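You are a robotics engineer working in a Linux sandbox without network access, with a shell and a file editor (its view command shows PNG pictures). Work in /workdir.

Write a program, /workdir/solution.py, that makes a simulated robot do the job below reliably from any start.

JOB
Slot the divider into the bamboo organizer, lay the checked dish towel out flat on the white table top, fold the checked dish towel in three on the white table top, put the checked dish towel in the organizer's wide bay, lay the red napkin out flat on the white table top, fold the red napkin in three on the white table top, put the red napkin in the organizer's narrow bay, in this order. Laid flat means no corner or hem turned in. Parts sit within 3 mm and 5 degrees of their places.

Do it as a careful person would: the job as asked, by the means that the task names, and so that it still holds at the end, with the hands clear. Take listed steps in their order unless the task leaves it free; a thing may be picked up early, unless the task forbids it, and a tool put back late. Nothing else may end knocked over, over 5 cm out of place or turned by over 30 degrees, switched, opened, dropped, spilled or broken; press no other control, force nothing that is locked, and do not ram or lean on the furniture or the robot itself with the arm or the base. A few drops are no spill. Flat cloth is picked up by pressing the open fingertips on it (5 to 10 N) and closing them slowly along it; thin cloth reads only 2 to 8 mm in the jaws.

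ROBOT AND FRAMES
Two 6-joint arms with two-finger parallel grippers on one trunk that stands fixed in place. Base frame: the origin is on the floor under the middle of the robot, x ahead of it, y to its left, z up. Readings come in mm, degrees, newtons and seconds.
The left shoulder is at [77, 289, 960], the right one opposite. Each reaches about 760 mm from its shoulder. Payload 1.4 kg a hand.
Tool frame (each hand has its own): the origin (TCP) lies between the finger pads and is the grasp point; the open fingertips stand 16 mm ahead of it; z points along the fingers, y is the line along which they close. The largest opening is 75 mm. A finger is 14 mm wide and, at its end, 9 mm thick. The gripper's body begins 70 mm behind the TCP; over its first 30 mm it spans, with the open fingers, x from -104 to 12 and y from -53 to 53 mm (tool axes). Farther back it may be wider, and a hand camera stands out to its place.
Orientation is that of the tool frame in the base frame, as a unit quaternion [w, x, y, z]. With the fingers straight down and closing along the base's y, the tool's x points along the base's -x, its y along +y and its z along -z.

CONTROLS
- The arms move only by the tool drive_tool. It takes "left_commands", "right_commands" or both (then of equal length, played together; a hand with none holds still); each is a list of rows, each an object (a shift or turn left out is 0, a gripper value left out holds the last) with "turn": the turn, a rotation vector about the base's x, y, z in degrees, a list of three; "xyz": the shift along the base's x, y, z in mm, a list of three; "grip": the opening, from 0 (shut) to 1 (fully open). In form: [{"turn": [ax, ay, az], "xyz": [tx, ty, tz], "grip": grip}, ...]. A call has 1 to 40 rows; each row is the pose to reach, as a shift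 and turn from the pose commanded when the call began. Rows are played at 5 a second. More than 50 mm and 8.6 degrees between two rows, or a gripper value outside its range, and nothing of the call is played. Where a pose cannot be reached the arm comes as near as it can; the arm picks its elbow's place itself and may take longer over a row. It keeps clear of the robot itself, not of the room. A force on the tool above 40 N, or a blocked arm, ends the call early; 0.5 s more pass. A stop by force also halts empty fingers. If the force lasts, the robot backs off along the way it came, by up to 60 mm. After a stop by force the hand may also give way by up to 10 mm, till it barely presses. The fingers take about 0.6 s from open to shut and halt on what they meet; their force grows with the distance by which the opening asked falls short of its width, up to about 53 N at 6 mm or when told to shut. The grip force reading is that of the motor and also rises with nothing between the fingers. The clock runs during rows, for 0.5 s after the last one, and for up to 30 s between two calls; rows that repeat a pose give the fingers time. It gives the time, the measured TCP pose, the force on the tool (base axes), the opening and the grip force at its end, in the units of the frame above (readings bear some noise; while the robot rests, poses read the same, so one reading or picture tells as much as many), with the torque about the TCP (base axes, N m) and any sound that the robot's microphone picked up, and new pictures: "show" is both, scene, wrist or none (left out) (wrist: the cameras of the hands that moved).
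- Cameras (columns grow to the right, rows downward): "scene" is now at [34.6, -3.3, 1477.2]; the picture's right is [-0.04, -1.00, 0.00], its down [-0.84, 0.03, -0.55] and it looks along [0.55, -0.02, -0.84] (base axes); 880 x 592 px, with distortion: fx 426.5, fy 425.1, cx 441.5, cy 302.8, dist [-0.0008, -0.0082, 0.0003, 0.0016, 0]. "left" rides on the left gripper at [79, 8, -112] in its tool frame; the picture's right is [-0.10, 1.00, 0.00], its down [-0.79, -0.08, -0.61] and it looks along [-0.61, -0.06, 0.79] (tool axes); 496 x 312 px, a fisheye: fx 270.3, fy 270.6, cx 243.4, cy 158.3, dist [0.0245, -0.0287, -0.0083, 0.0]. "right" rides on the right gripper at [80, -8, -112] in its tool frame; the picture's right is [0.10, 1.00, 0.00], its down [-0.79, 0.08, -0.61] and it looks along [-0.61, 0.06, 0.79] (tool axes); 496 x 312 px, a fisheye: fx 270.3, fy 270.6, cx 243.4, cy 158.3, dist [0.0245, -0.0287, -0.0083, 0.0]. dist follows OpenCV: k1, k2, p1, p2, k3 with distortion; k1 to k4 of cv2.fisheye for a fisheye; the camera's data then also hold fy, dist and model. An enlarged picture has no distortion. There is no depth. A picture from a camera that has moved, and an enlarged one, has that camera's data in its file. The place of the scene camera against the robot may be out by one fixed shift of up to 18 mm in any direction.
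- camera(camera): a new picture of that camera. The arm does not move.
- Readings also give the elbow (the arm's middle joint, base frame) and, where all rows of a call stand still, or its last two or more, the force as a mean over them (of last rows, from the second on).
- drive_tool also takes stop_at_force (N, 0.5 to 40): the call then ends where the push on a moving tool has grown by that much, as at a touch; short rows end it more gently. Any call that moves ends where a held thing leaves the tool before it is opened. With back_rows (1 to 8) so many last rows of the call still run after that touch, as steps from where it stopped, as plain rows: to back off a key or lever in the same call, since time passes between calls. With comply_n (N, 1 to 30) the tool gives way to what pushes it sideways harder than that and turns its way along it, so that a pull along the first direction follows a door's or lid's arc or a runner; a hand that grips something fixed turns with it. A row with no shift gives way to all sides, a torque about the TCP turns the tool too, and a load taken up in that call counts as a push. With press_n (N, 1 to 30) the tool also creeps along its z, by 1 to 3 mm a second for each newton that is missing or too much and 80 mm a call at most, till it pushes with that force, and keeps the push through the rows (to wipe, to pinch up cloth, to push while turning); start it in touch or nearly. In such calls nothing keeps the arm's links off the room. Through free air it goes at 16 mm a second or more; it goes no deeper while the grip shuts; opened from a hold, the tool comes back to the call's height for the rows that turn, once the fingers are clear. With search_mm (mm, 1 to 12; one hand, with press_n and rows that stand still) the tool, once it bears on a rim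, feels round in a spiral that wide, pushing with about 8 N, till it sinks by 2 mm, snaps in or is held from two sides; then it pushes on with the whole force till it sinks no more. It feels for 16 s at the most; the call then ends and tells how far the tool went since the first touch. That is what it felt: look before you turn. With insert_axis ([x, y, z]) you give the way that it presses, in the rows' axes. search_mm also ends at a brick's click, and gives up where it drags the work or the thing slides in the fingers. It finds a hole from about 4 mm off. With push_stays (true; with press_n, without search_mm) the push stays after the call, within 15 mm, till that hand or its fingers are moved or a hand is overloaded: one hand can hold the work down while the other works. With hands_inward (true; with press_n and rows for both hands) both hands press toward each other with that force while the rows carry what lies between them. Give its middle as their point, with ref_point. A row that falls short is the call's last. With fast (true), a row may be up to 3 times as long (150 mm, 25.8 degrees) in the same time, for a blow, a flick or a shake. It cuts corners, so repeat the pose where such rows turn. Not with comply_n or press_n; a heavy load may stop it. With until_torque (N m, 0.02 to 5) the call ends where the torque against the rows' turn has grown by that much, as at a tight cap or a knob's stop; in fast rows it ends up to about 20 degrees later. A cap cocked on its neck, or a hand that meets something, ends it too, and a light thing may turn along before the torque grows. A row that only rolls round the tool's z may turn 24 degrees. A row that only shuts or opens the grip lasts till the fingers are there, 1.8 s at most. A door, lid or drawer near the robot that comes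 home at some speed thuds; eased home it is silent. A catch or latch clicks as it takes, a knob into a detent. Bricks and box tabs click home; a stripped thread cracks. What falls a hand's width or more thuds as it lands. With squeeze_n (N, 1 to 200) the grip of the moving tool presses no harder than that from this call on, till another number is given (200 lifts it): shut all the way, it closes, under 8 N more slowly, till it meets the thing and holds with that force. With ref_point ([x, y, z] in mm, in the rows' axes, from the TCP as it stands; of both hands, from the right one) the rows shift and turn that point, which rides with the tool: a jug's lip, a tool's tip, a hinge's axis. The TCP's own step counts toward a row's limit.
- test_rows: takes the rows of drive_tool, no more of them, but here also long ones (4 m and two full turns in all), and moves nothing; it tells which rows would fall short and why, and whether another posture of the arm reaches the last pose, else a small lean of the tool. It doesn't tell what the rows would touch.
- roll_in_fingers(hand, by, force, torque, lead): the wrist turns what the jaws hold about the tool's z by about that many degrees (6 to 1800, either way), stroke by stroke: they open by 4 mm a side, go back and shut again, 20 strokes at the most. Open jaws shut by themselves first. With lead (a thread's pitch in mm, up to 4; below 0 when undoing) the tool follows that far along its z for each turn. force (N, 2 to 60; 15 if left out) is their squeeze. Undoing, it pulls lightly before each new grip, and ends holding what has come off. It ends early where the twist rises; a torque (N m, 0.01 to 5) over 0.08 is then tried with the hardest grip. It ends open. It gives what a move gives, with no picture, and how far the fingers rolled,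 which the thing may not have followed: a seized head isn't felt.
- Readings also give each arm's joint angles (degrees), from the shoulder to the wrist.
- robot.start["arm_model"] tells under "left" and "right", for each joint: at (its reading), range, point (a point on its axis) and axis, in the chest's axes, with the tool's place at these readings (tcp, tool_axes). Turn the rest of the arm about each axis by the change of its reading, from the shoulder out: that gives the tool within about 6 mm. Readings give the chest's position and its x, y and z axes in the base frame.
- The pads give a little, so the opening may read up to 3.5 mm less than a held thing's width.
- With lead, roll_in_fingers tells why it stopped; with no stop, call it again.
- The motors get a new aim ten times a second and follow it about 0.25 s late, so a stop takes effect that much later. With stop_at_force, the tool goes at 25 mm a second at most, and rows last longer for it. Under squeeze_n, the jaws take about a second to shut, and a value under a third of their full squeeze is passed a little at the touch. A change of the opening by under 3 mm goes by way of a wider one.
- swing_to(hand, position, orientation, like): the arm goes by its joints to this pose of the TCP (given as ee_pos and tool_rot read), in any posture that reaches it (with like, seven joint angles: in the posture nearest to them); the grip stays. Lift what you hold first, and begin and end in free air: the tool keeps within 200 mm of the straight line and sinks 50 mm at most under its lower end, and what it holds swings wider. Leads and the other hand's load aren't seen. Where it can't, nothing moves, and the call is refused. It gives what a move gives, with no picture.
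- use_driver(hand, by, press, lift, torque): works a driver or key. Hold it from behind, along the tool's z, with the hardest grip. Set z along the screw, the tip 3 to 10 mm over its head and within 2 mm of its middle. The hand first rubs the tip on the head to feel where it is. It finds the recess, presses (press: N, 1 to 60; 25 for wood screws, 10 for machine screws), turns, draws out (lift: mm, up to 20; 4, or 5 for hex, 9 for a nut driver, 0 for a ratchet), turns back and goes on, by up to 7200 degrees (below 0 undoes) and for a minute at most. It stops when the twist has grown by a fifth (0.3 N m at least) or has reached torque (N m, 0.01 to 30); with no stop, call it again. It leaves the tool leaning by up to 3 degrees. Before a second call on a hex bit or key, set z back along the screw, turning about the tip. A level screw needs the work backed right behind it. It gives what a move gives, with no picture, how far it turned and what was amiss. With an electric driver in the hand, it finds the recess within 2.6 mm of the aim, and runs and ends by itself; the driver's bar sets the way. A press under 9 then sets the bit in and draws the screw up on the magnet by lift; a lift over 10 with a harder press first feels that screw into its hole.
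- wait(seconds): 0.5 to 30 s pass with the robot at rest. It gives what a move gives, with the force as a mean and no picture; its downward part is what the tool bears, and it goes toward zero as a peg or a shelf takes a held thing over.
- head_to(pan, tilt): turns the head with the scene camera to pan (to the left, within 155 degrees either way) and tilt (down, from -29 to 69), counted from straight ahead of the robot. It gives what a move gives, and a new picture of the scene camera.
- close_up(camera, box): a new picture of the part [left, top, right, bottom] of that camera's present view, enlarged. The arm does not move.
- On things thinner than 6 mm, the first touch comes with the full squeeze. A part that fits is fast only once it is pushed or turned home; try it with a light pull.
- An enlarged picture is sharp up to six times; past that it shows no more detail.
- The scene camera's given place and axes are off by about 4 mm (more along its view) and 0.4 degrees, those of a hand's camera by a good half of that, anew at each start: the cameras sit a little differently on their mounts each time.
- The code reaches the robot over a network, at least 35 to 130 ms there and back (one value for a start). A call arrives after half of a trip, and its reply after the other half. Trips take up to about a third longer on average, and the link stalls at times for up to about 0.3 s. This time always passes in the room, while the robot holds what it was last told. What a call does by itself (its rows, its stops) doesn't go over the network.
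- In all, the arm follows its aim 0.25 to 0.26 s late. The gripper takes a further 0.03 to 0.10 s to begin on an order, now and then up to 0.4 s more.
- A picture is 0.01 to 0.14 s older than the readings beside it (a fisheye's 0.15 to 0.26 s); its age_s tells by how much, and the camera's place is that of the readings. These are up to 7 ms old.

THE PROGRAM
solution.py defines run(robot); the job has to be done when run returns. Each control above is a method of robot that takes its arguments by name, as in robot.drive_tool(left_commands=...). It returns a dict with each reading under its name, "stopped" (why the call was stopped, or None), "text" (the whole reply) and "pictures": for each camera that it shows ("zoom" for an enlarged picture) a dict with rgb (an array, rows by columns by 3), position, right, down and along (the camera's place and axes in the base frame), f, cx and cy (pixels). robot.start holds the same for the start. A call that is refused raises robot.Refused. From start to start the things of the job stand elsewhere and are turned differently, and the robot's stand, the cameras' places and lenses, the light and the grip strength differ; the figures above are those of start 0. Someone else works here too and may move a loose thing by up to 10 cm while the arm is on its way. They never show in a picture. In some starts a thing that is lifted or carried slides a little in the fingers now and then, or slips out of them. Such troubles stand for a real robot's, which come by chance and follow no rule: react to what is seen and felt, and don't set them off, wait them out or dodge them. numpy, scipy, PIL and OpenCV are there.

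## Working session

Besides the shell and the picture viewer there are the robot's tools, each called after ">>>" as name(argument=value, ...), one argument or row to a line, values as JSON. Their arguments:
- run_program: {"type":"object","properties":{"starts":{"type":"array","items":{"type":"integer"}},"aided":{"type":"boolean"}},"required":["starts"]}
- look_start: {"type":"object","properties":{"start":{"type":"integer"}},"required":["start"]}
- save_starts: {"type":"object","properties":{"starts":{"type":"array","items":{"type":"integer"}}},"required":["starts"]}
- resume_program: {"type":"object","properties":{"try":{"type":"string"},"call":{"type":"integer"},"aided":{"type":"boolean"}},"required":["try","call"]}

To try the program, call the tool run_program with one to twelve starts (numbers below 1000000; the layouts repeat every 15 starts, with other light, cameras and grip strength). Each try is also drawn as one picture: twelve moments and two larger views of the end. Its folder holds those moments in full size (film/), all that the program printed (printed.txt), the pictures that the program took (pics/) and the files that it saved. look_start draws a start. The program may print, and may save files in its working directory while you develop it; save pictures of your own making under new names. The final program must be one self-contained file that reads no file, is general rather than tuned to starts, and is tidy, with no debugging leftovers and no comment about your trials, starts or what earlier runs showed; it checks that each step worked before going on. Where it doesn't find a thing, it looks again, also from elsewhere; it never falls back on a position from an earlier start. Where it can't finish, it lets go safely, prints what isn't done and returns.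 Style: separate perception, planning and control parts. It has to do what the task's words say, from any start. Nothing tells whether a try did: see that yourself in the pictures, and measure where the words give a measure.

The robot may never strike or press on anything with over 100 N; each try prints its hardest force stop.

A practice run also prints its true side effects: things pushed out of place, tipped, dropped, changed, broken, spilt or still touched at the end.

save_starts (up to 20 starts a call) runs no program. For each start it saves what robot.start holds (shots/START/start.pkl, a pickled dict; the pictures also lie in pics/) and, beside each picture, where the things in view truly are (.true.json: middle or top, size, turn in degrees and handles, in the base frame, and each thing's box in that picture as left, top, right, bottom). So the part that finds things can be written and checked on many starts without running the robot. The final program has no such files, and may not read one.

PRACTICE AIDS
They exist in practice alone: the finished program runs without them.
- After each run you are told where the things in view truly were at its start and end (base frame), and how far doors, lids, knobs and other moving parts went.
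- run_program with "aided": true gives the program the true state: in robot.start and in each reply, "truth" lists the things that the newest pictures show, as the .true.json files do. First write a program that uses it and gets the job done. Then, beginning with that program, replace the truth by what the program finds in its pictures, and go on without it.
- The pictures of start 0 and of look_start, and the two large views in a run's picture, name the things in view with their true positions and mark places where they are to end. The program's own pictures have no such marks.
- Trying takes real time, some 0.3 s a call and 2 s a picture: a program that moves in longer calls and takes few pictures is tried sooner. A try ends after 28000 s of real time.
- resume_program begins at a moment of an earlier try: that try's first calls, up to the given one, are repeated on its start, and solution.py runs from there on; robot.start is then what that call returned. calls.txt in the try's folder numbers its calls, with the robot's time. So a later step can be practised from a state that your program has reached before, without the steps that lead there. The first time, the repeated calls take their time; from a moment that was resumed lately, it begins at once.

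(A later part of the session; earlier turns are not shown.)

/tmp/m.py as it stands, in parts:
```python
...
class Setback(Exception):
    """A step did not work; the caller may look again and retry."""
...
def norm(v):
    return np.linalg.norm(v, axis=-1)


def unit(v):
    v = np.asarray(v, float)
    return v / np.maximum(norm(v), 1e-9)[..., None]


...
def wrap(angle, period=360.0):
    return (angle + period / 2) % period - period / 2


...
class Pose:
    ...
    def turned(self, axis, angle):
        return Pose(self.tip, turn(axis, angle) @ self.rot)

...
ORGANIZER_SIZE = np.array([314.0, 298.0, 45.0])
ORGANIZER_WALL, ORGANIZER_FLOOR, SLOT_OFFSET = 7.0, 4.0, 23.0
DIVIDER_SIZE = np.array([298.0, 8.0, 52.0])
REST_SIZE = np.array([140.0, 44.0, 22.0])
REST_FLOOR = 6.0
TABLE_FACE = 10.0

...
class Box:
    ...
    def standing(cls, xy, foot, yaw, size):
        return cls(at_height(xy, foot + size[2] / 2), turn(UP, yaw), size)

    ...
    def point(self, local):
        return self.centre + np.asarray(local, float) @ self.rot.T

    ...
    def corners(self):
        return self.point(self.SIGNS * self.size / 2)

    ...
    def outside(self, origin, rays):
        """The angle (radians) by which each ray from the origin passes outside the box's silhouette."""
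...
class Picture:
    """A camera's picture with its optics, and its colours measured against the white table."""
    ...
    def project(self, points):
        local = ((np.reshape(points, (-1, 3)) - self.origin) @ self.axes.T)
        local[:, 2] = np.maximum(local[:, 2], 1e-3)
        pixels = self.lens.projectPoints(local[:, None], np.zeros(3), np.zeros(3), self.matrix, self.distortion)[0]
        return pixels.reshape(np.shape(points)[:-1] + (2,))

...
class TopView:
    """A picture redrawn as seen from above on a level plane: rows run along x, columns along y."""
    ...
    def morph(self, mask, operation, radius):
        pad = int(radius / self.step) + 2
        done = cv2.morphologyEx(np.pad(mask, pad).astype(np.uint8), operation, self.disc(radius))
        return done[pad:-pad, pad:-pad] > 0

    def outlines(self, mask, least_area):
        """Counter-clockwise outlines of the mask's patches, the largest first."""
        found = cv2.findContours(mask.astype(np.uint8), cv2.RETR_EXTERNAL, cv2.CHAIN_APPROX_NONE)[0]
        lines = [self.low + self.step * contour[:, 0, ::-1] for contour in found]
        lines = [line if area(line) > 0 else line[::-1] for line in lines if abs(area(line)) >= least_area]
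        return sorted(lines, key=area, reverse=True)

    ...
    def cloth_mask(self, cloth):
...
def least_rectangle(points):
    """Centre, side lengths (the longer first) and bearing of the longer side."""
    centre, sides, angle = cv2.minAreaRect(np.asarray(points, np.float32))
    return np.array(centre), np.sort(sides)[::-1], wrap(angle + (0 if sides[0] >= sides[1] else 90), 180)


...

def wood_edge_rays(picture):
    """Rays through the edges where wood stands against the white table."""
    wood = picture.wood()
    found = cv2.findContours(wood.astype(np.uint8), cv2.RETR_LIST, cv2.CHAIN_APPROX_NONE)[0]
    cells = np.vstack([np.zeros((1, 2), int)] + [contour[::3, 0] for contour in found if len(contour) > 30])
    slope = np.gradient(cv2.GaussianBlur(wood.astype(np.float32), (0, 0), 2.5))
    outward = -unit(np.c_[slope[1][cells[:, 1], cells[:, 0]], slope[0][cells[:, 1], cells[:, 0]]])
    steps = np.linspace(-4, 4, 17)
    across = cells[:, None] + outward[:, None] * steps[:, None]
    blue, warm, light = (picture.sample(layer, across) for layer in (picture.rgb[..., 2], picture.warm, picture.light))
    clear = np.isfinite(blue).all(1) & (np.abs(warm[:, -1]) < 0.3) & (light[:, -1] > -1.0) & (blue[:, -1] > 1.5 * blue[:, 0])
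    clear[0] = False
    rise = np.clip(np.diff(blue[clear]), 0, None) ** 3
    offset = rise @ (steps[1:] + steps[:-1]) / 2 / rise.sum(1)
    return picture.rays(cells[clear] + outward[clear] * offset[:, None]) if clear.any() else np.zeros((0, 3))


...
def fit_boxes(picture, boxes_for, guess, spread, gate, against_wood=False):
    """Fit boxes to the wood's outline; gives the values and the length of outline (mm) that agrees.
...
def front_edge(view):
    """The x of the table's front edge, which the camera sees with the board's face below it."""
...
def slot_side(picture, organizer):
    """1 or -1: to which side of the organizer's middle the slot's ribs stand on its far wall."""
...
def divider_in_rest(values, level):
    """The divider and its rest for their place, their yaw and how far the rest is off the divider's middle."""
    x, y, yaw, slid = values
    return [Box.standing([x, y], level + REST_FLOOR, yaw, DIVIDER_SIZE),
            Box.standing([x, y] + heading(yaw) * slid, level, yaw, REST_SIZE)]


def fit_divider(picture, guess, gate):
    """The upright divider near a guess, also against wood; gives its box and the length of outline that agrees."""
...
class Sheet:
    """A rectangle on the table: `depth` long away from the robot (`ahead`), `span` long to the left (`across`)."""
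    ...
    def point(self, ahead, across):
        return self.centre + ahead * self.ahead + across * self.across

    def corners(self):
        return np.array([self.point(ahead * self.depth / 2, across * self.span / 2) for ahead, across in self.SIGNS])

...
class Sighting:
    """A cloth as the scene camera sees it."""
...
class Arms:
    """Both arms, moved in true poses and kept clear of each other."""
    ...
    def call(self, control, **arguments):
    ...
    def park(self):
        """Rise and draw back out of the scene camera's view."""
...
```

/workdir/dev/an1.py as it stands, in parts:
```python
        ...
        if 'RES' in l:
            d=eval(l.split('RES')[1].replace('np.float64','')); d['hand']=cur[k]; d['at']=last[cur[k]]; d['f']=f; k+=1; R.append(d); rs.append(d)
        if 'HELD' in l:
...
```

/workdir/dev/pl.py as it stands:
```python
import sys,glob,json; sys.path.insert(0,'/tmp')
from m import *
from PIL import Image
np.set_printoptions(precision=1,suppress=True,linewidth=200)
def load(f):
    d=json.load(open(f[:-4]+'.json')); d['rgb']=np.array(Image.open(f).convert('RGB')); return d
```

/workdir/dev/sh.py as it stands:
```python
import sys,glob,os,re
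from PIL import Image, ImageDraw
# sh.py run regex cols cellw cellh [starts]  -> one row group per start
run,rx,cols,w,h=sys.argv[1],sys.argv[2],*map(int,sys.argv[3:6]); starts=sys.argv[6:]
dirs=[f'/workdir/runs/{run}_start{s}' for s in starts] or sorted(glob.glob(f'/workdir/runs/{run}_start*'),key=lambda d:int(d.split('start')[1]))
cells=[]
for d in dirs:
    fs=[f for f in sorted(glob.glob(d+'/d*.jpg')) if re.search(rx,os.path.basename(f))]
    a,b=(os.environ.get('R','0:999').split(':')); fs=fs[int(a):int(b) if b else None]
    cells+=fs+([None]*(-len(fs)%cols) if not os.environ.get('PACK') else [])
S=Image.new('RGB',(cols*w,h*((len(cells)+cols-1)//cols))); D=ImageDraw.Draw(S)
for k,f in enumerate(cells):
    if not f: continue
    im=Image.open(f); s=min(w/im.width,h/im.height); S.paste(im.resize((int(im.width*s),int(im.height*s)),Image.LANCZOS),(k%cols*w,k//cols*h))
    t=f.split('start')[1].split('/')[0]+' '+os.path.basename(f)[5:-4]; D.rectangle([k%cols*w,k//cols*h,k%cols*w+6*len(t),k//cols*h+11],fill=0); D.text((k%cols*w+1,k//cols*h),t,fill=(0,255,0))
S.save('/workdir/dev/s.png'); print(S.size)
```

```bash
cd /workdir && grep -h RES runs/02[0-5]*/log.txt | sed 's/np.float64//g' | cut -c1-230 | head -60; for s in 0 1 2 3; do echo == $s; cut -c1-200 runs/027_start$s/log.txt | grep -v '^\s' | sed -n 6,40p; done | head -90
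```

```text
[11 t=190] RES {'k': 'ridge', 'an': 0, 'roll': 0, 'h': 'l', 'w': 56, 'pitch': 20, 'press': 7, 'first': None, 'level': 0, 'ok': 1, 'open': 2.8, 'o0': 2.7, 'F': 15.0, 'lever': [-2], 'like': 0.99}
[11 t=190] RES {'k': 'ridge', 'an': 0, 'roll': 0, 'h': 'r', 'w': 56, 'pitch': 26, 'press': 7, 'first': None, 'level': 0, 'ok': 1, 'open': 2.8, 'o0': 2.9, 'F': 8.5, 'lever': [-15], 'like': 0.97}
[11 t=184] RES {'k': 'ridge', 'an': 0, 'roll': 0, 'h': 'l', 'w': 56, 'pitch': 20, 'press': 7, 'first': None, 'level': 0, 'ok': 1, 'open': 2.3, 'o0': 2.3, 'F': 50.4, 'lever': [-6], 'like': 0.98}
[11 t=184] RES {'k': 'ridge', 'an': 0, 'roll': 0, 'h': 'r', 'w': 56, 'pitch': 26, 'press': 7, 'first': None, 'level': 0, 'ok': 1, 'open': 1.9, 'o0': 1.9, 'F': 51.0, 'lever': [19], 'like': 0.97}
[11 t=189] RES {'k': 'ridge', 'an': 0, 'roll': 0, 'h': 'l', 'w': 56, 'pitch': 20, 'press': 7, 'first': None, 'level': 0, 'ok': 1, 'open': 2.9, 'o0': 2.9, 'F': 6.8, 'lever': [-2], 'like': 0.98}
[11 t=189] RES {'k': 'ridge', 'an': 0, 'roll': 0, 'h': 'r', 'w': 56, 'pitch': 26, 'press': 7, 'first': None, 'level': 0, 'ok': 1, 'open': 2.9, 'o0': 2.9, 'F': 11.4, 'lever': [-16], 'like': 0.97}
[31 t=220] RES {'k': 'stack', 'an': 1, 'roll': -1, 'h': 'r', 'w': 70, 'pitch': 18, 'press': 8, 'first': None, 'level': 0, 'ok': 1, 'open': 4.4, 'o0': 6.4, 'F': 50.9, 'lever': [7], 'like': 0.93}
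[42 t=236] RES {'k': 'stack', 'an': 1, 'roll': -2, 'h': 'r', 'w': 70, 'pitch': 18, 'press': 12, 'first': None, 'level': 0, 'ok': 1, 'open': 7.0, 'o0': 7.7, 'F': 20.9, 'lever': [3], 'like': 0.71}
[11 t=193] RES {'k': 'ridge', 'an': 0, 'roll': 0, 'h': 'l', 'w': 56, 'pitch': 20, 'press': 7, 'first': None, 'level': 0, 'ok': 1, 'open': 2.6, 'o0': 2.6, 'F': 16.5, 'lever': [5], 'like': 0.98}
[11 t=193] RES {'k': 'ridge', 'an': 0, 'roll': 0, 'h': 'r', 'w': 56, 'pitch': 26, 'press': 7, 'first': None, 'level': 0, 'ok': 1, 'open': 2.8, 'o0': 2.8, 'F': 9.4, 'lever': [18], 'like': 0.97}
[31 t=234] RES {'k': 'ridge', 'an': 0, 'roll': 0, 'h': 'l', 'w': 56, 'pitch': 20, 'press': 7, 'first': None, 'level': 0, 'ok': 1, 'open': 2.7, 'o0': 2.7, 'F': 17.3, 'lever': [-34], 'like': 0.92}
[31 t=234] RES {'k': 'ridge', 'an': 0, 'roll': 0, 'h': 'r', 'w': 56, 'pitch': 20, 'press': 7, 'first': None, 'level': 0, 'ok': 1, 'open': 2.6, 'o0': 2.6, 'F': 12.8, 'lever': [-26], 'like': 0.98}
[51 t=265] RES {'k': 'stack', 'an': 1, 'roll': -1, 'h': 'r', 'w': 70, 'pitch': 18, 'press': 8, 'first': None, 'level': 0, 'ok': 1, 'open': 7.9, 'o0': 7.8, 'F': 12.8, 'lever': [30], 'like': 0.95}
== 0
[40 t=57] touch err -0.36
[40 t=57] cal right [ 0.3  0.4  0.1 -1.7 -0.4  0.8 -7.6  9.7 12.2 -1.9  0.7 -0.3]
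[42 t=62] {'w': 0, 'F': 5, 'v': 50, 'pitch': 10}
[44 t=62] look che cover 0.29 c [469.9  54.4] sides [246.9 169.7] yaw -78.33 | true [[371, 108, 741], [403, -45, 741], [545, -16, 748], [517, 165, 743]] 799.0
[47 t=72] slide right [418. -21.] [ 320. -111.] dz 3.28 3.51 err [12.2  9.1] F [3.  2.2 7.4] None
[51 t=76] look che cover 0.55 c [425.6  19.7] sides [307.2 264.5] yaw -81.47 | true [[365, 124, 743], [314, -128, 741], [576, -115, 741], [515, 165, 742]] 795.0
[54 t=86] slide left [386. 135.] [320. 244.] dz 2.94 1.31 err [ 9.5 -7.2] F [ 1.  -1.8  6.5] None
[58 t=90] look che cover 0.74 c [435.   82.1] sides [367.5 266. ] yaw 88.03 | true [[309, 229, 741], [298, -100, 741], [564, -111, 741], [506, 216, 741]] 774.0
[61 t=98] slide left [519. 193.] [548. 244.] dz 2.08 2.13 err [ 0.3 -3.9] F [-5.8 -0.4  4.6] None
[65 t=103] look che cover 0.81 c [432.5  87.7] sides [377.4 266. ] yaw 88.89 | true [[298, -99, 741], [564, -111, 741], [570, 231, 743], [321, 236, 741]] 773.0
[68 t=111] slide right [314. -76.] [ 320. -111.] dz 3.88 3.42 err [2.2 6. ] F [0.7 2.1 6.8] None
[72 t=115] look che cover 0.87 c [427.   74.9] sides [380.1 265.8] yaw -86.95 | true [[302, 212, 741], [306, -128, 741], [571, -116, 741], [551, 242, 744]] 773.0
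[76 t=124] slide left [319. 217.] [320. 244.] dz 1.83 1.48 err [-0.2 -5.6] F [ 0.8 -2.2  7. ] None
[80 t=128] look che cover 0.88 c [427.7  81. ] sides [378.8 266.1] yaw -88.94 | true [[304, 231, 741], [300, -116, 741], [566, -116, 741], [556, 242, 744]] 772.0
[88 t=150] look red cover 0.29 c [474.3 353.2] sides [161.5 141.3] yaw -71.35 | true [[414, 399, 741], [418, 287, 741], [564, 294, 746], [516, 414, 753]] 804.0
[91 t=163] slide left [545. 311.] [532.   6.] dz 1.31 5.82 err [5.8 4.3] F [1.7 1.4 6.6] None
[95 t=168] look red cover 0.78 c [507.8 148.9] sides [252.8 199.8] yaw 64.28 | true [[369, 78, 746], [547, -19, 741], [615, 215, 756], [480, 288, 741]] 758.0
[98 t=177] slide left [389.  97.] [320.   6.] dz 3.0 5.73 err [6.6 2.3] F [ 2.2  0.5 10. ] None
[102 t=182] look red cover 0.82 c [442.8  71.9] sides [253.6 198.1] yaw 66.16 | true [[305, -5, 746], [486, -96, 741], [580, 121, 741], [408, 212, 742]] 753.0
[105 t=191] slide left [415. 206.] [320. 217.] dz 1.75 1.31 err [14.9 -2.9] F [2.9 0.2 7.2] None
[109 t=194] look red cover 0.83 c [403.3  98.4] sides [251.3 202.3] yaw 83.03 | true [[292, -17, 747], [492, -50, 741], [518, 184, 741], [325, 224, 741]] 753.0
[109 t=194] end real 451.98
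== 1
[39 t=53] touch err 2.58
[39 t=53] cal right [ 0.1  0.3 -2.1  3.3 -0.  -1.9  1.6 -6.5 -3.7 -1.1  0.9  0.4]
[41 t=58] {'w': 0, 'F': 8, 'v': 50, 'pitch': 25}
[43 t=58] look che cover 0.29 c [472.   35.1] sides [246.7 169.7] yaw -78.34 | true [[371, 108, 741], [403, -46, 741], [545, -16, 748], [517, 165, 743]] 799.0
[46 t=68] slide right [420. -40.] [ 322. -130.] dz 5.04 2.99 err [23.4 17.9] F [ 2.6  2.7 11. ] None
[47 t=69] Traceback (most recent call last):
<run_path>.Setback: a hand did not arrive

[47 t=69] end real 119.21
== 2
[40 t=55] touch err 5.82
[40 t=55] cal right [ -0.6   0.   -4.1   0.   -0.1   0.7 -15.1  -2.2  -8.3  -3.6   2.1   0.8]
[42 t=60] {'w': 20, 'F': 7, 'v': 50, 'pitch': 25}
[44 t=60] look che cover 0.29 c [481.9  37.3] sides [247.3 170.2] yaw -78.68 | true [[371, 108, 741], [403, -46, 741], [545, -16, 748], [517, 165, 743]] 799.0
[47 t=70] slide right [429. -38.] [ 331. -129.] dz 6.43 1.98 err [21.1 14.9] F [0.9 2.  7.5] None
[51 t=74] look che cover 0.57 c [453.2   5.1] sides [324. 263.] yaw 88.1 | true [[365, 125, 743], [307, -129, 741], [571, -135, 741], [516, 165, 742]] 794.0
[54 t=83] slide left [394. 118.] [331. 227.] dz 5.11 7.9 err [23.4 -9.8] F [ 2.7 -2.1  8.8] None
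[55 t=84]    ! left hand out of reach, approached as far as the arm can: row 3 (row 3: the arm would meet the robot's body; short by 6.0 mm and 0.0 degrees)
[55 t=84] Traceback (most recent call last):
<run_path>.Setback: a hand did not arrive

[55 t=84] end real 159.05
== 3
[40 t=54] touch err 1.88
[40 t=54] cal right [ 0.3  0.1 -1.9  5.  -1.1 -2.5  9.7 14.2  0.6 -1.5  1.8 -0.1]
[42 t=58] {'w': 0, 'F': 3, 'v': 80, 'pitch': 25}
[44 t=58] look che cover 0.29 c [471.7  52.6] sides [245.7 170.4] yaw -77.68 | true [[371, 108, 741], [403, -46, 741], [545, -16, 748], [517, 165, 743]] 799.0
[47 t=66] slide right [420. -22.] [ 322. -113.] dz 5.98 4.67 err [14.8 11.4] F [2.  2.1 5.2] None
[51 t=71] look che cover 0.55 c [428.6  18.1] sides [309.9 264.5] yaw -83.41 | true [[365, 124, 743], [311, -130, 741], [575, -121, 741], [516, 165, 742]] 795.0
[54 t=79] slide left [389. 134.] [322. 243.] dz 3.47 2.38 err [14.4 -7.5] F [ 0.6 -1.7  5.3] None
[58 t=83] look che cover 0.78 c [439.9  57.5] sides [360.3 266.1] yaw 88.68 | true [[311, 229, 741], [303, -124, 741], [569, -130, 741], [529, 176, 746]] 775.0
[61 t=90] slide left [512. 181.] [550. 243.] dz 1.85 1.99 err [ 3.3 -2.2] F [-3.3 -0.2  2.9] None
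[65 t=95] look che cover 0.92 c [435.5  67.7] sides [383. 264.] yaw 89.84 | true [[307, 229, 741], [302, -123, 741], [567, -133, 741], [564, 247, 745]] 772.0
[68 t=101] slide left [323. 226.] [322. 243.] dz 2.68 3.12 err [ 3.  -2.3] F [ 0.5 -0.6  2.9] None
[72 t=105] look che cover 0.98 c [436.5  69.3] sides [382.7 265.2] yaw 89.07 | true [[311, 241, 741], [301, -126, 741], [565, -134, 741], [564, 247, 745]] 757.0
[75 t=111] slide left [326. 236.] [322. 243.] dz 2.86 3.49 err [ 3.  -1.2] F [ 0.9 -1.5  0.2] None
[79 t=115] look che cover 0.99 c [434.5  70.2] sides [382.  265.3] yaw 89.04 | true [[309, 243, 741], [299, -123, 741], [562, -133, 741], [565, 248, 745]] 758.0
[87 t=136] look red cover 0.29 c [477.4 350.1] sides [160.2 140.7] yaw -71.28 | true [[414, 399, 741], [418, 287, 741], [564, 294, 746], [516, 414, 753]] 804.0
[90 t=146] slide left [547. 309.] [534.   4.] dz 1.64 3.7 err [ 6.4 -1.1] F [-3.8  3.4  4.9] None
[94 t=151] look red cover 0.96 c [491.4 145.4] sides [244.3 240.8] yaw 64.75 | true [[337, 83, 741], [552, -24, 741], [640, 190, 741], [435, 299, 741]] 751.0
[97 t=159] slide left [357. 100.] [322.   4.] dz 2.68 4.21 err [ 5.6 -2.1] F [-0.6  2.1  4. ] None
[101 t=164] look red cover 0.98 c [448.9  98. ] sides [245.9 244.6] yaw -7.81 | true [[311, -16, 741], [556, -48, 741], [576, 184, 741], [345, 227, 741]] 747.0
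[104 t=170] slide left [356. 219.] [322. 216.] dz 1.6 1.79 err [ 9.8 -1.4] F [ 2.  -0.4  3.2] None
[108 t=174] look red cover 0.98 c [433.4 105.7] sides [249.2 242.9] yaw 88.16 | true [[308, -20, 741], [553, -32, 741], [555, 200, 741], [318, 225, 741]] 747.0
[108 t=174] end real 398.42
```

```bash
cd /workdir && python3 dev/sh.py 028 'end|over' 3 500 400 0 7
```

```text
(1500, 800)
```

View /workdir/dev/s.png

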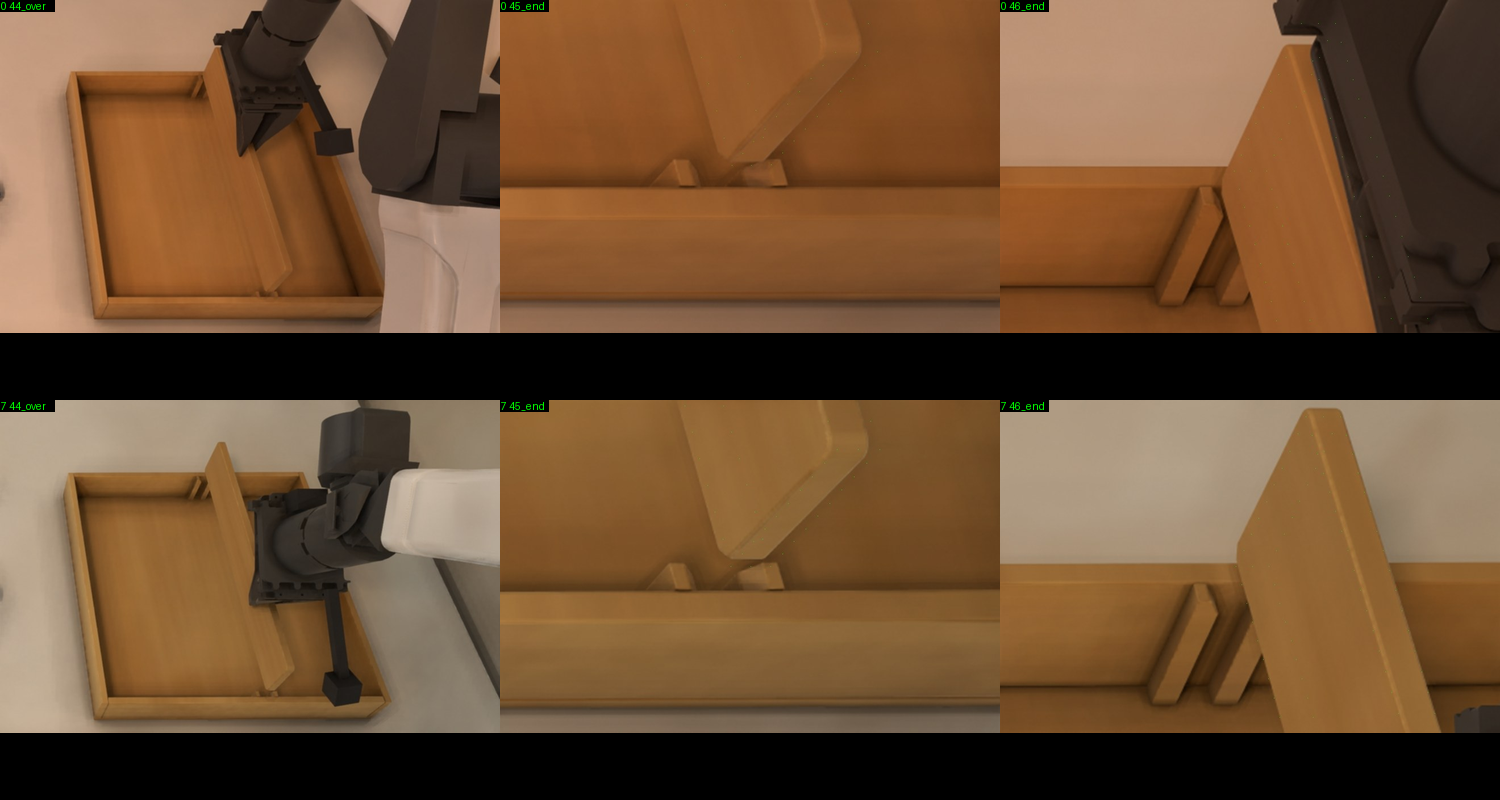

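```bash
cd /workdir && cat > src/e_look.py <<'E'


# ---------------------------------------------------------------------------------------------
# Looking about
# ---------------------------------------------------------------------------------------------

class Station:
    """The robot at its table: it looks, and keeps what it has found."""
    GAZES = ((0.0, 56.0), (-25.0, 54.0), (25.0, 54.0), (0.0, 44.0))

    def __init__(self, robot):
        self.arms = Arms(robot)
        self.gaze = self.scene = self.organizer = self.rest = self.front = self.slot = None
        self.level = TABLE_HEIGHT

    @property
    def obstacles(self):
        return [box for box in (self.organizer, self.rest) if box]

    def overview(self):
        self.scene = Picture(self.arms.call("camera", camera="scene")["pictures"]["scene"])
        return self.scene

    def close_up(self, points, margin=10):
        pixels, size = self.scene.project(np.array(points, float)), np.array(self.scene.rgb.shape[1::-1])
        box = np.r_[np.clip(pixels.min(0) - margin, 0, size - 20), np.clip(pixels.max(0) + margin, 20, size)]
        return Picture(self.arms.call("close_up", camera="scene", box=[int(v) for v in box])["pictures"]["zoom"])

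    def whole_view(self):
        return TopView(self.scene, (200, -650), (950, 600), self.level, 3.0)

    def search(self, find, *what):
        """Take the hands out of the view and find a thing; where it is not found, look again with the head turned."""
        self.arms.park()
        for gaze in self.GAZES:
            if gaze != self.gaze:
                self.arms.call("head_to", pan=gaze[0], tilt=gaze[1])
                self.gaze = gaze
            self.overview()
            try:
                return find(*what)
            except Setback:
                if gaze == self.GAZES[-1]:
                    raise

    def find_organizer(self):
        """Fit the organizer where it last stood, else wherever a wooden patch of its size shows."""
        guesses = [[*box.centre[:2], box.yaw] for box in [self.organizer] if box]
        for centre, sides, yaw in wood_patches(self.whole_view(), self.scene.origin, 45):
            if norm(sides - ORGANIZER_SIZE[:2] - 20) < 70:
                guesses.append([*centre, wrap(yaw, 90)])
        for x, y, yaw in guesses:
            picture = self.close_up(Box.standing([x, y], self.level, yaw, ORGANIZER_SIZE + 20).corners())
            values, agreeing = fit_boxes(picture, lambda v: [Box.standing(v[:2], v[3], v[2], ORGANIZER_SIZE)],
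                                         [x, y, yaw, self.level], [20, 20, 5, 0.01 if self.organizer else 15], 30)
            if agreeing > 600:
                self.organizer, self.level = Box.standing(values[:2], values[3], values[2], ORGANIZER_SIZE), values[3]
                return picture
        raise Setback("the organizer is not in view")

    def survey(self):
        """Find the organizer, the side of its slot and the table's front edge."""
        picture = self.find_organizer()
        self.slot = slot_side(picture, self.organizer)
        self.front = front_edge(self.whole_view())

    def loose_wood(self):
        return wood_patches(self.whole_view(), self.scene.origin, 6, self.organizer)

    def find_divider(self):
        """The divider and the rest in which it stands."""
        for centre, sides, yaw in self.loose_wood():
            if 200 < sides[0] < 360 and 25 < sides[1] < 110:
                guess = [*centre, yaw, 0]
                picture = self.close_up(divider_in_rest(guess, self.level)[0].corners(), 20)
                values, agreeing = fit_boxes(picture, lambda v: divider_in_rest(v, self.level), guess, [20, 20, 5, 20], 25)
                if agreeing > 380:
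                    return divider_in_rest(values, self.level)
        raise Setback("the divider is not in view")

    def find_rest(self):
        """Note where the empty rest stands, if it shows."""
        for centre, sides, yaw in self.loose_wood():
            if norm(sides - REST_SIZE[:2] - 12) < 30:
                picture = self.close_up(Box.standing(centre, self.level, yaw, REST_SIZE + 30).corners())
                values, agreeing = fit_boxes(picture, lambda v: [Box.standing(v[:2], self.level, v[2], REST_SIZE)],
                                             [*centre, yaw], [10, 10, 5], 15)
                if agreeing > 150:
                    self.rest = Box.standing(values[:2], self.level, values[2], REST_SIZE)

    def measure_divider(self, guess, gate):
        self.overview()
        return fit_divider(self.close_up(guess.corners(), 15 + gate // 2), guess, gate)

    def seat(self):
        """The divider as it stands in the slot."""
        height = ORGANIZER_FLOOR + (DIVIDER_SIZE[2] - ORGANIZER_SIZE[2]) / 2
        return Box(self.organizer.point([0, self.slot * SLOT_OFFSET, height]), self.organizer.rot, DIVIDER_SIZE)

    def bay(self, cloth):
        """The floor of the bay that the cloth belongs in."""
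        side = -self.slot if cloth.wide_bay else self.slot
        wall = side * (ORGANIZER_SIZE[1] / 2 - ORGANIZER_WALL)
        divider = self.slot * SLOT_OFFSET + side * DIVIDER_SIZE[1] / 2
        return Sheet(self.organizer.point([0, (wall + divider) / 2, 0])[:2], self.organizer.yaw,
                     ORGANIZER_SIZE[0] - 2 * ORGANIZER_WALL, abs(wall - divider))

    def find_cloth(self, cloth, height=1.0):
        """The cloth's outline, taken to lie this high over the table."""
        view = TopView(self.scene, (200, -650), (950, 600), self.level + height, 3.0)
        lines = view.outlines(view.cloth_mask(cloth), 1500)
        if not lines:
            raise Setback(f"the {cloth.name} is not in view")
        points = np.vstack([line for line in lines if norm(line.mean(0) - lines[0].mean(0)) < cloth.length])
        low, high = points.min(0) - 35, points.max(0) + 35
        self.picture = self.close_up([[x, y, self.level + height] for x in (low[0], high[0]) for y in (low[1], high[1])], 0)
        view = TopView(self.picture, low, high, self.level + height)
        lines = view.outlines(view.cloth_mask(cloth), 1500)
        if not lines:
            raise Setback(f"the {cloth.name} is not clear in the picture")
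        return Sighting(cloth, view, lines[0])

    def free_spot(self, wish):
        """The bare place on the table nearest to `wish`."""
        view = self.whole_view()
        bare = view.seen & (np.abs(view.warm) < 0.2) & (view.light > -0.7)
        places = view.points[view.morph(view.morph(bare, cv2.MORPH_CLOSE, 3), cv2.MORPH_ERODE, 36)][:, :2]
        if not len(places):
            raise Setback("there is no bare place on the table")
        return places[np.argmin(norm(places - wish))]
E
python3 - <<'E'
import re
p='/workdir/src/b_see.py'; s=open(p).read()
s=s.replace("TABLE_FACE = 10.0","TABLE_HEIGHT, TABLE_FACE = 740.0, 10.0")
s=s.replace('''def wood_edge_rays(picture):''','''def wood_patches(view, eye, least_radius, apart_from=None):
    """Centre, sides and bearing of each wooden patch that lies wholly in the view, the largest first."""
    wood = ndimage.binary_fill_holes(view.wood)
    if apart_from:
        wood &= apart_from.outside(eye, unit(view.points.reshape(-1, 3) - eye)).reshape(wood.shape) > 0.006
    lines = view.outlines(view.morph(wood, cv2.MORPH_OPEN, least_radius), 3000)
    patches = [least_rectangle(line) for line in lines if line[:, 1].max() < view.points[0, -1, 1] - view.step]
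    return [(centre - 0.03 * (centre - eye[:2]), sides, yaw) for centre, sides, yaw in patches]


def wood_edge_rays(picture):''')
open(p,'w').write(s)
E
rm src/e_job.py
cat src/a_base.py src/b_see.py src/c_plan.py src/d_ctl.py src/e_look.py > /tmp/m.py
cat > dev/t21.py <<'E'
exec(open('/workdir/dev/pl.py').read())
import os
for d in sorted(glob.glob('/workdir/runs/028_start*')+glob.glob('/workdir/runs/026_start*')):
    fs=sorted(glob.glob(d+'/pics/*.png')); sc=[f for f in fs if 'scene' in f][2]; z=[f for f in fs if 'zoom' in f][0]
    P=Picture(load(sc)); Z=Picture(load(z)); v=TopView(P,(200,-650),(950,600),740,3.0)
    pa=[p for p in wood_patches(v,P.origin,45) if norm(p[1]-ORGANIZER_SIZE[:2]-20)<70]; c,_,yaw=pa[0]
    val,ag=fit_boxes(Z,lambda v:[Box.standing(v[:2],v[3],v[2],ORGANIZER_SIZE)],[*c,wrap(yaw,90),740],[20,20,5,15],30)
    O=Box.standing(val[:2],val[3],val[2],ORGANIZER_SIZE); v=TopView(P,(200,-650),(950,600),val[3],3.0)
    prof=np.median(v.light[:, np.abs(v.points[0, :, 1]) < 300], axis=1); off=val[0]-485; i=int((295+off-200)/3)
    print(d[-11:],val,round(ag),slot_side(Z,O),'front',round(front_edge(v)-off,1),(prof[i-9:i+4]*10),[(p[1]) for p in wood_patches(v,P.origin,6,O)])
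E
python3 dev/t21.py
```

```text
/026_start0 [ 483.3 -310.5    0.1  748.3] 964 -1 front 286.7 [-8.2 -8.1 -7.8 -4.6 -2.7 -2.1 -0.7 -0.4 -0.3 -0.3 -0.3 -0.3 -0.4] [array([319.6,  71.7])]
/026_start1 [ 485.2 -329.4    0.   742.2] 1001 -1 front 287.8 [-8.4 -8.4 -8.3 -7.5 -4.8 -3.3 -2.4 -0.8 -0.2 -0.1 -0.1 -0.1 -0.1] [array([312.7,  74.5])]
026_start10 [ 479.3 -318.5   -0.3  750.5] 964 -1 front 287.7 [-8.3 -8.1 -8.  -7.9 -5.8 -3.4 -2.7 -1.6 -0.8 -0.6 -0.6 -0.6 -0.6] [array([316.6,  71.6])]
026_start11 [ 479.1 -323.1   -0.3  738.8] 970 -1 front 287.9 [-8.4 -8.3 -8.2 -7.8 -6.1 -4.1 -2.9 -1.5 -0.4 -0.  -0.  -0.1 -0.1] [array([315.5,  77.6])]
/026_start2 [ 493.4 -327.7   -0.2  740.9] 961 -1 front 285.6 [-8.5 -8.4 -8.4 -6.8 -3.7 -2.5 -1.7 -0.2  0.2  0.2  0.3  0.3  0.2] [array([322.1,  74.2])]
/026_start3 [ 484.8 -311.9   -0.1  747.5] 1088 -1 front 285.2 [-9.2 -9.1 -9.1 -7.8 -4.2 -2.7 -1.8 -0.3  0.3  0.3  0.3  0.2  0.2] [array([313.3,  72.8])]
/026_start4 [ 486.  -320.5    0.4  742. ] 910 -1 front 284.0 [-8.1 -8.  -6.8 -4.  -3.4 -1.8 -0.5 -0.4 -0.4 -0.3 -0.3 -0.3 -0.3] [array([316.4,  73. ])]
/026_start5 [ 474.6 -323.6   -0.   744.8] 852 -1 front 286.4 [-8.  -8.1 -8.1 -6.4 -3.  -2.2 -1.4 -0.1  0.1  0.1  0.2  0.1  0.1] [array([316.7,  70.5])]
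/026_start6 [ 495.6 -325.3    0.2  737.5] 988 -1 front 286.4 [-8.4 -8.4 -8.  -5.5 -3.7 -3.2 -1.4 -0.5 -0.5 -0.4 -0.4 -0.4 -0.5] [array([315.2,  70.5])]
/026_start7 [ 498.  -325.3    0.3  737.1] 870 -1 front 284.0 [-7.8 -7.8 -6.4 -4.  -2.8 -2.5 -1.4 -0.8 -0.7 -0.6 -0.5 -0.5 -0.5] [array([324.7,  72.4])]
/026_start8 [ 484.4 -317.8   -0.1  743. ] 1017 -1 front 288.6 [-8.9 -8.8 -8.8 -8.2 -5.  -4.2 -3.2 -1.  -0.7 -0.7 -0.7 -0.7 -0.7] [array([318.3,  72.8])]
/026_start9 [ 490.  -330.3   -0.2  748.6] 1075 -1 front 286.0 [-8.5 -8.5 -8.5 -7.4 -4.4 -3.  -2.3 -1.2 -0.6 -0.5 -0.5 -0.5 -0.5] [array([319.9,  71. ])]
/028_start0 [ 483.2 -310.5    0.1  748.5] 1004 -1 front 286.8 [-8.2 -8.1 -7.8 -5.3 -3.2 -3.  -1.3 -0.3 -0.3 -0.3 -0.3 -0.3 -0.4] [array([320.2,  71.5])]
/028_start1 [ 485.2 -329.3    0.   742.2] 966 -1 front 287.8 [-8.4 -8.3 -8.3 -7.3 -4.8 -3.4 -2.4 -0.7 -0.2 -0.1 -0.1 -0.1 -0.2] [array([312.7,  74.3])]
028_start11 [ 479.2 -323.    -0.3  738.8] 970 -1 front 287.8 [-8.4 -8.3 -8.2 -7.9 -5.9 -3.4 -2.5 -1.3 -0.3 -0.  -0.1 -0.1 -0.1] [array([315.5,  77.7])]
028_start13 [ 474.7 -321.6    0.   742.1] 986 -1 front 286.3 [-8.3 -8.2 -8.1 -6.  -3.2 -2.5 -0.9  0.   0.1  0.1  0.1  0.1  0. ] [array([326. ,  71.1])]
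/028_start6 [ 495.7 -325.4    0.2  737.4] 1011 -1 front 286.3 [-8.5 -8.4 -7.9 -5.9 -3.9 -3.4 -1.5 -0.5 -0.5 -0.4 -0.4 -0.4 -0.5] [array([315.2,  70.4])]
/028_start7 [ 498.  -325.3    0.3  737.1] 798 -1 front 284.0 [-7.8 -7.8 -7.8 -6.3 -3.6 -2.7 -2.4 -1.2 -0.7 -0.6 -0.6 -0.5 -0.5] [array([326. ,  72.4])]
```

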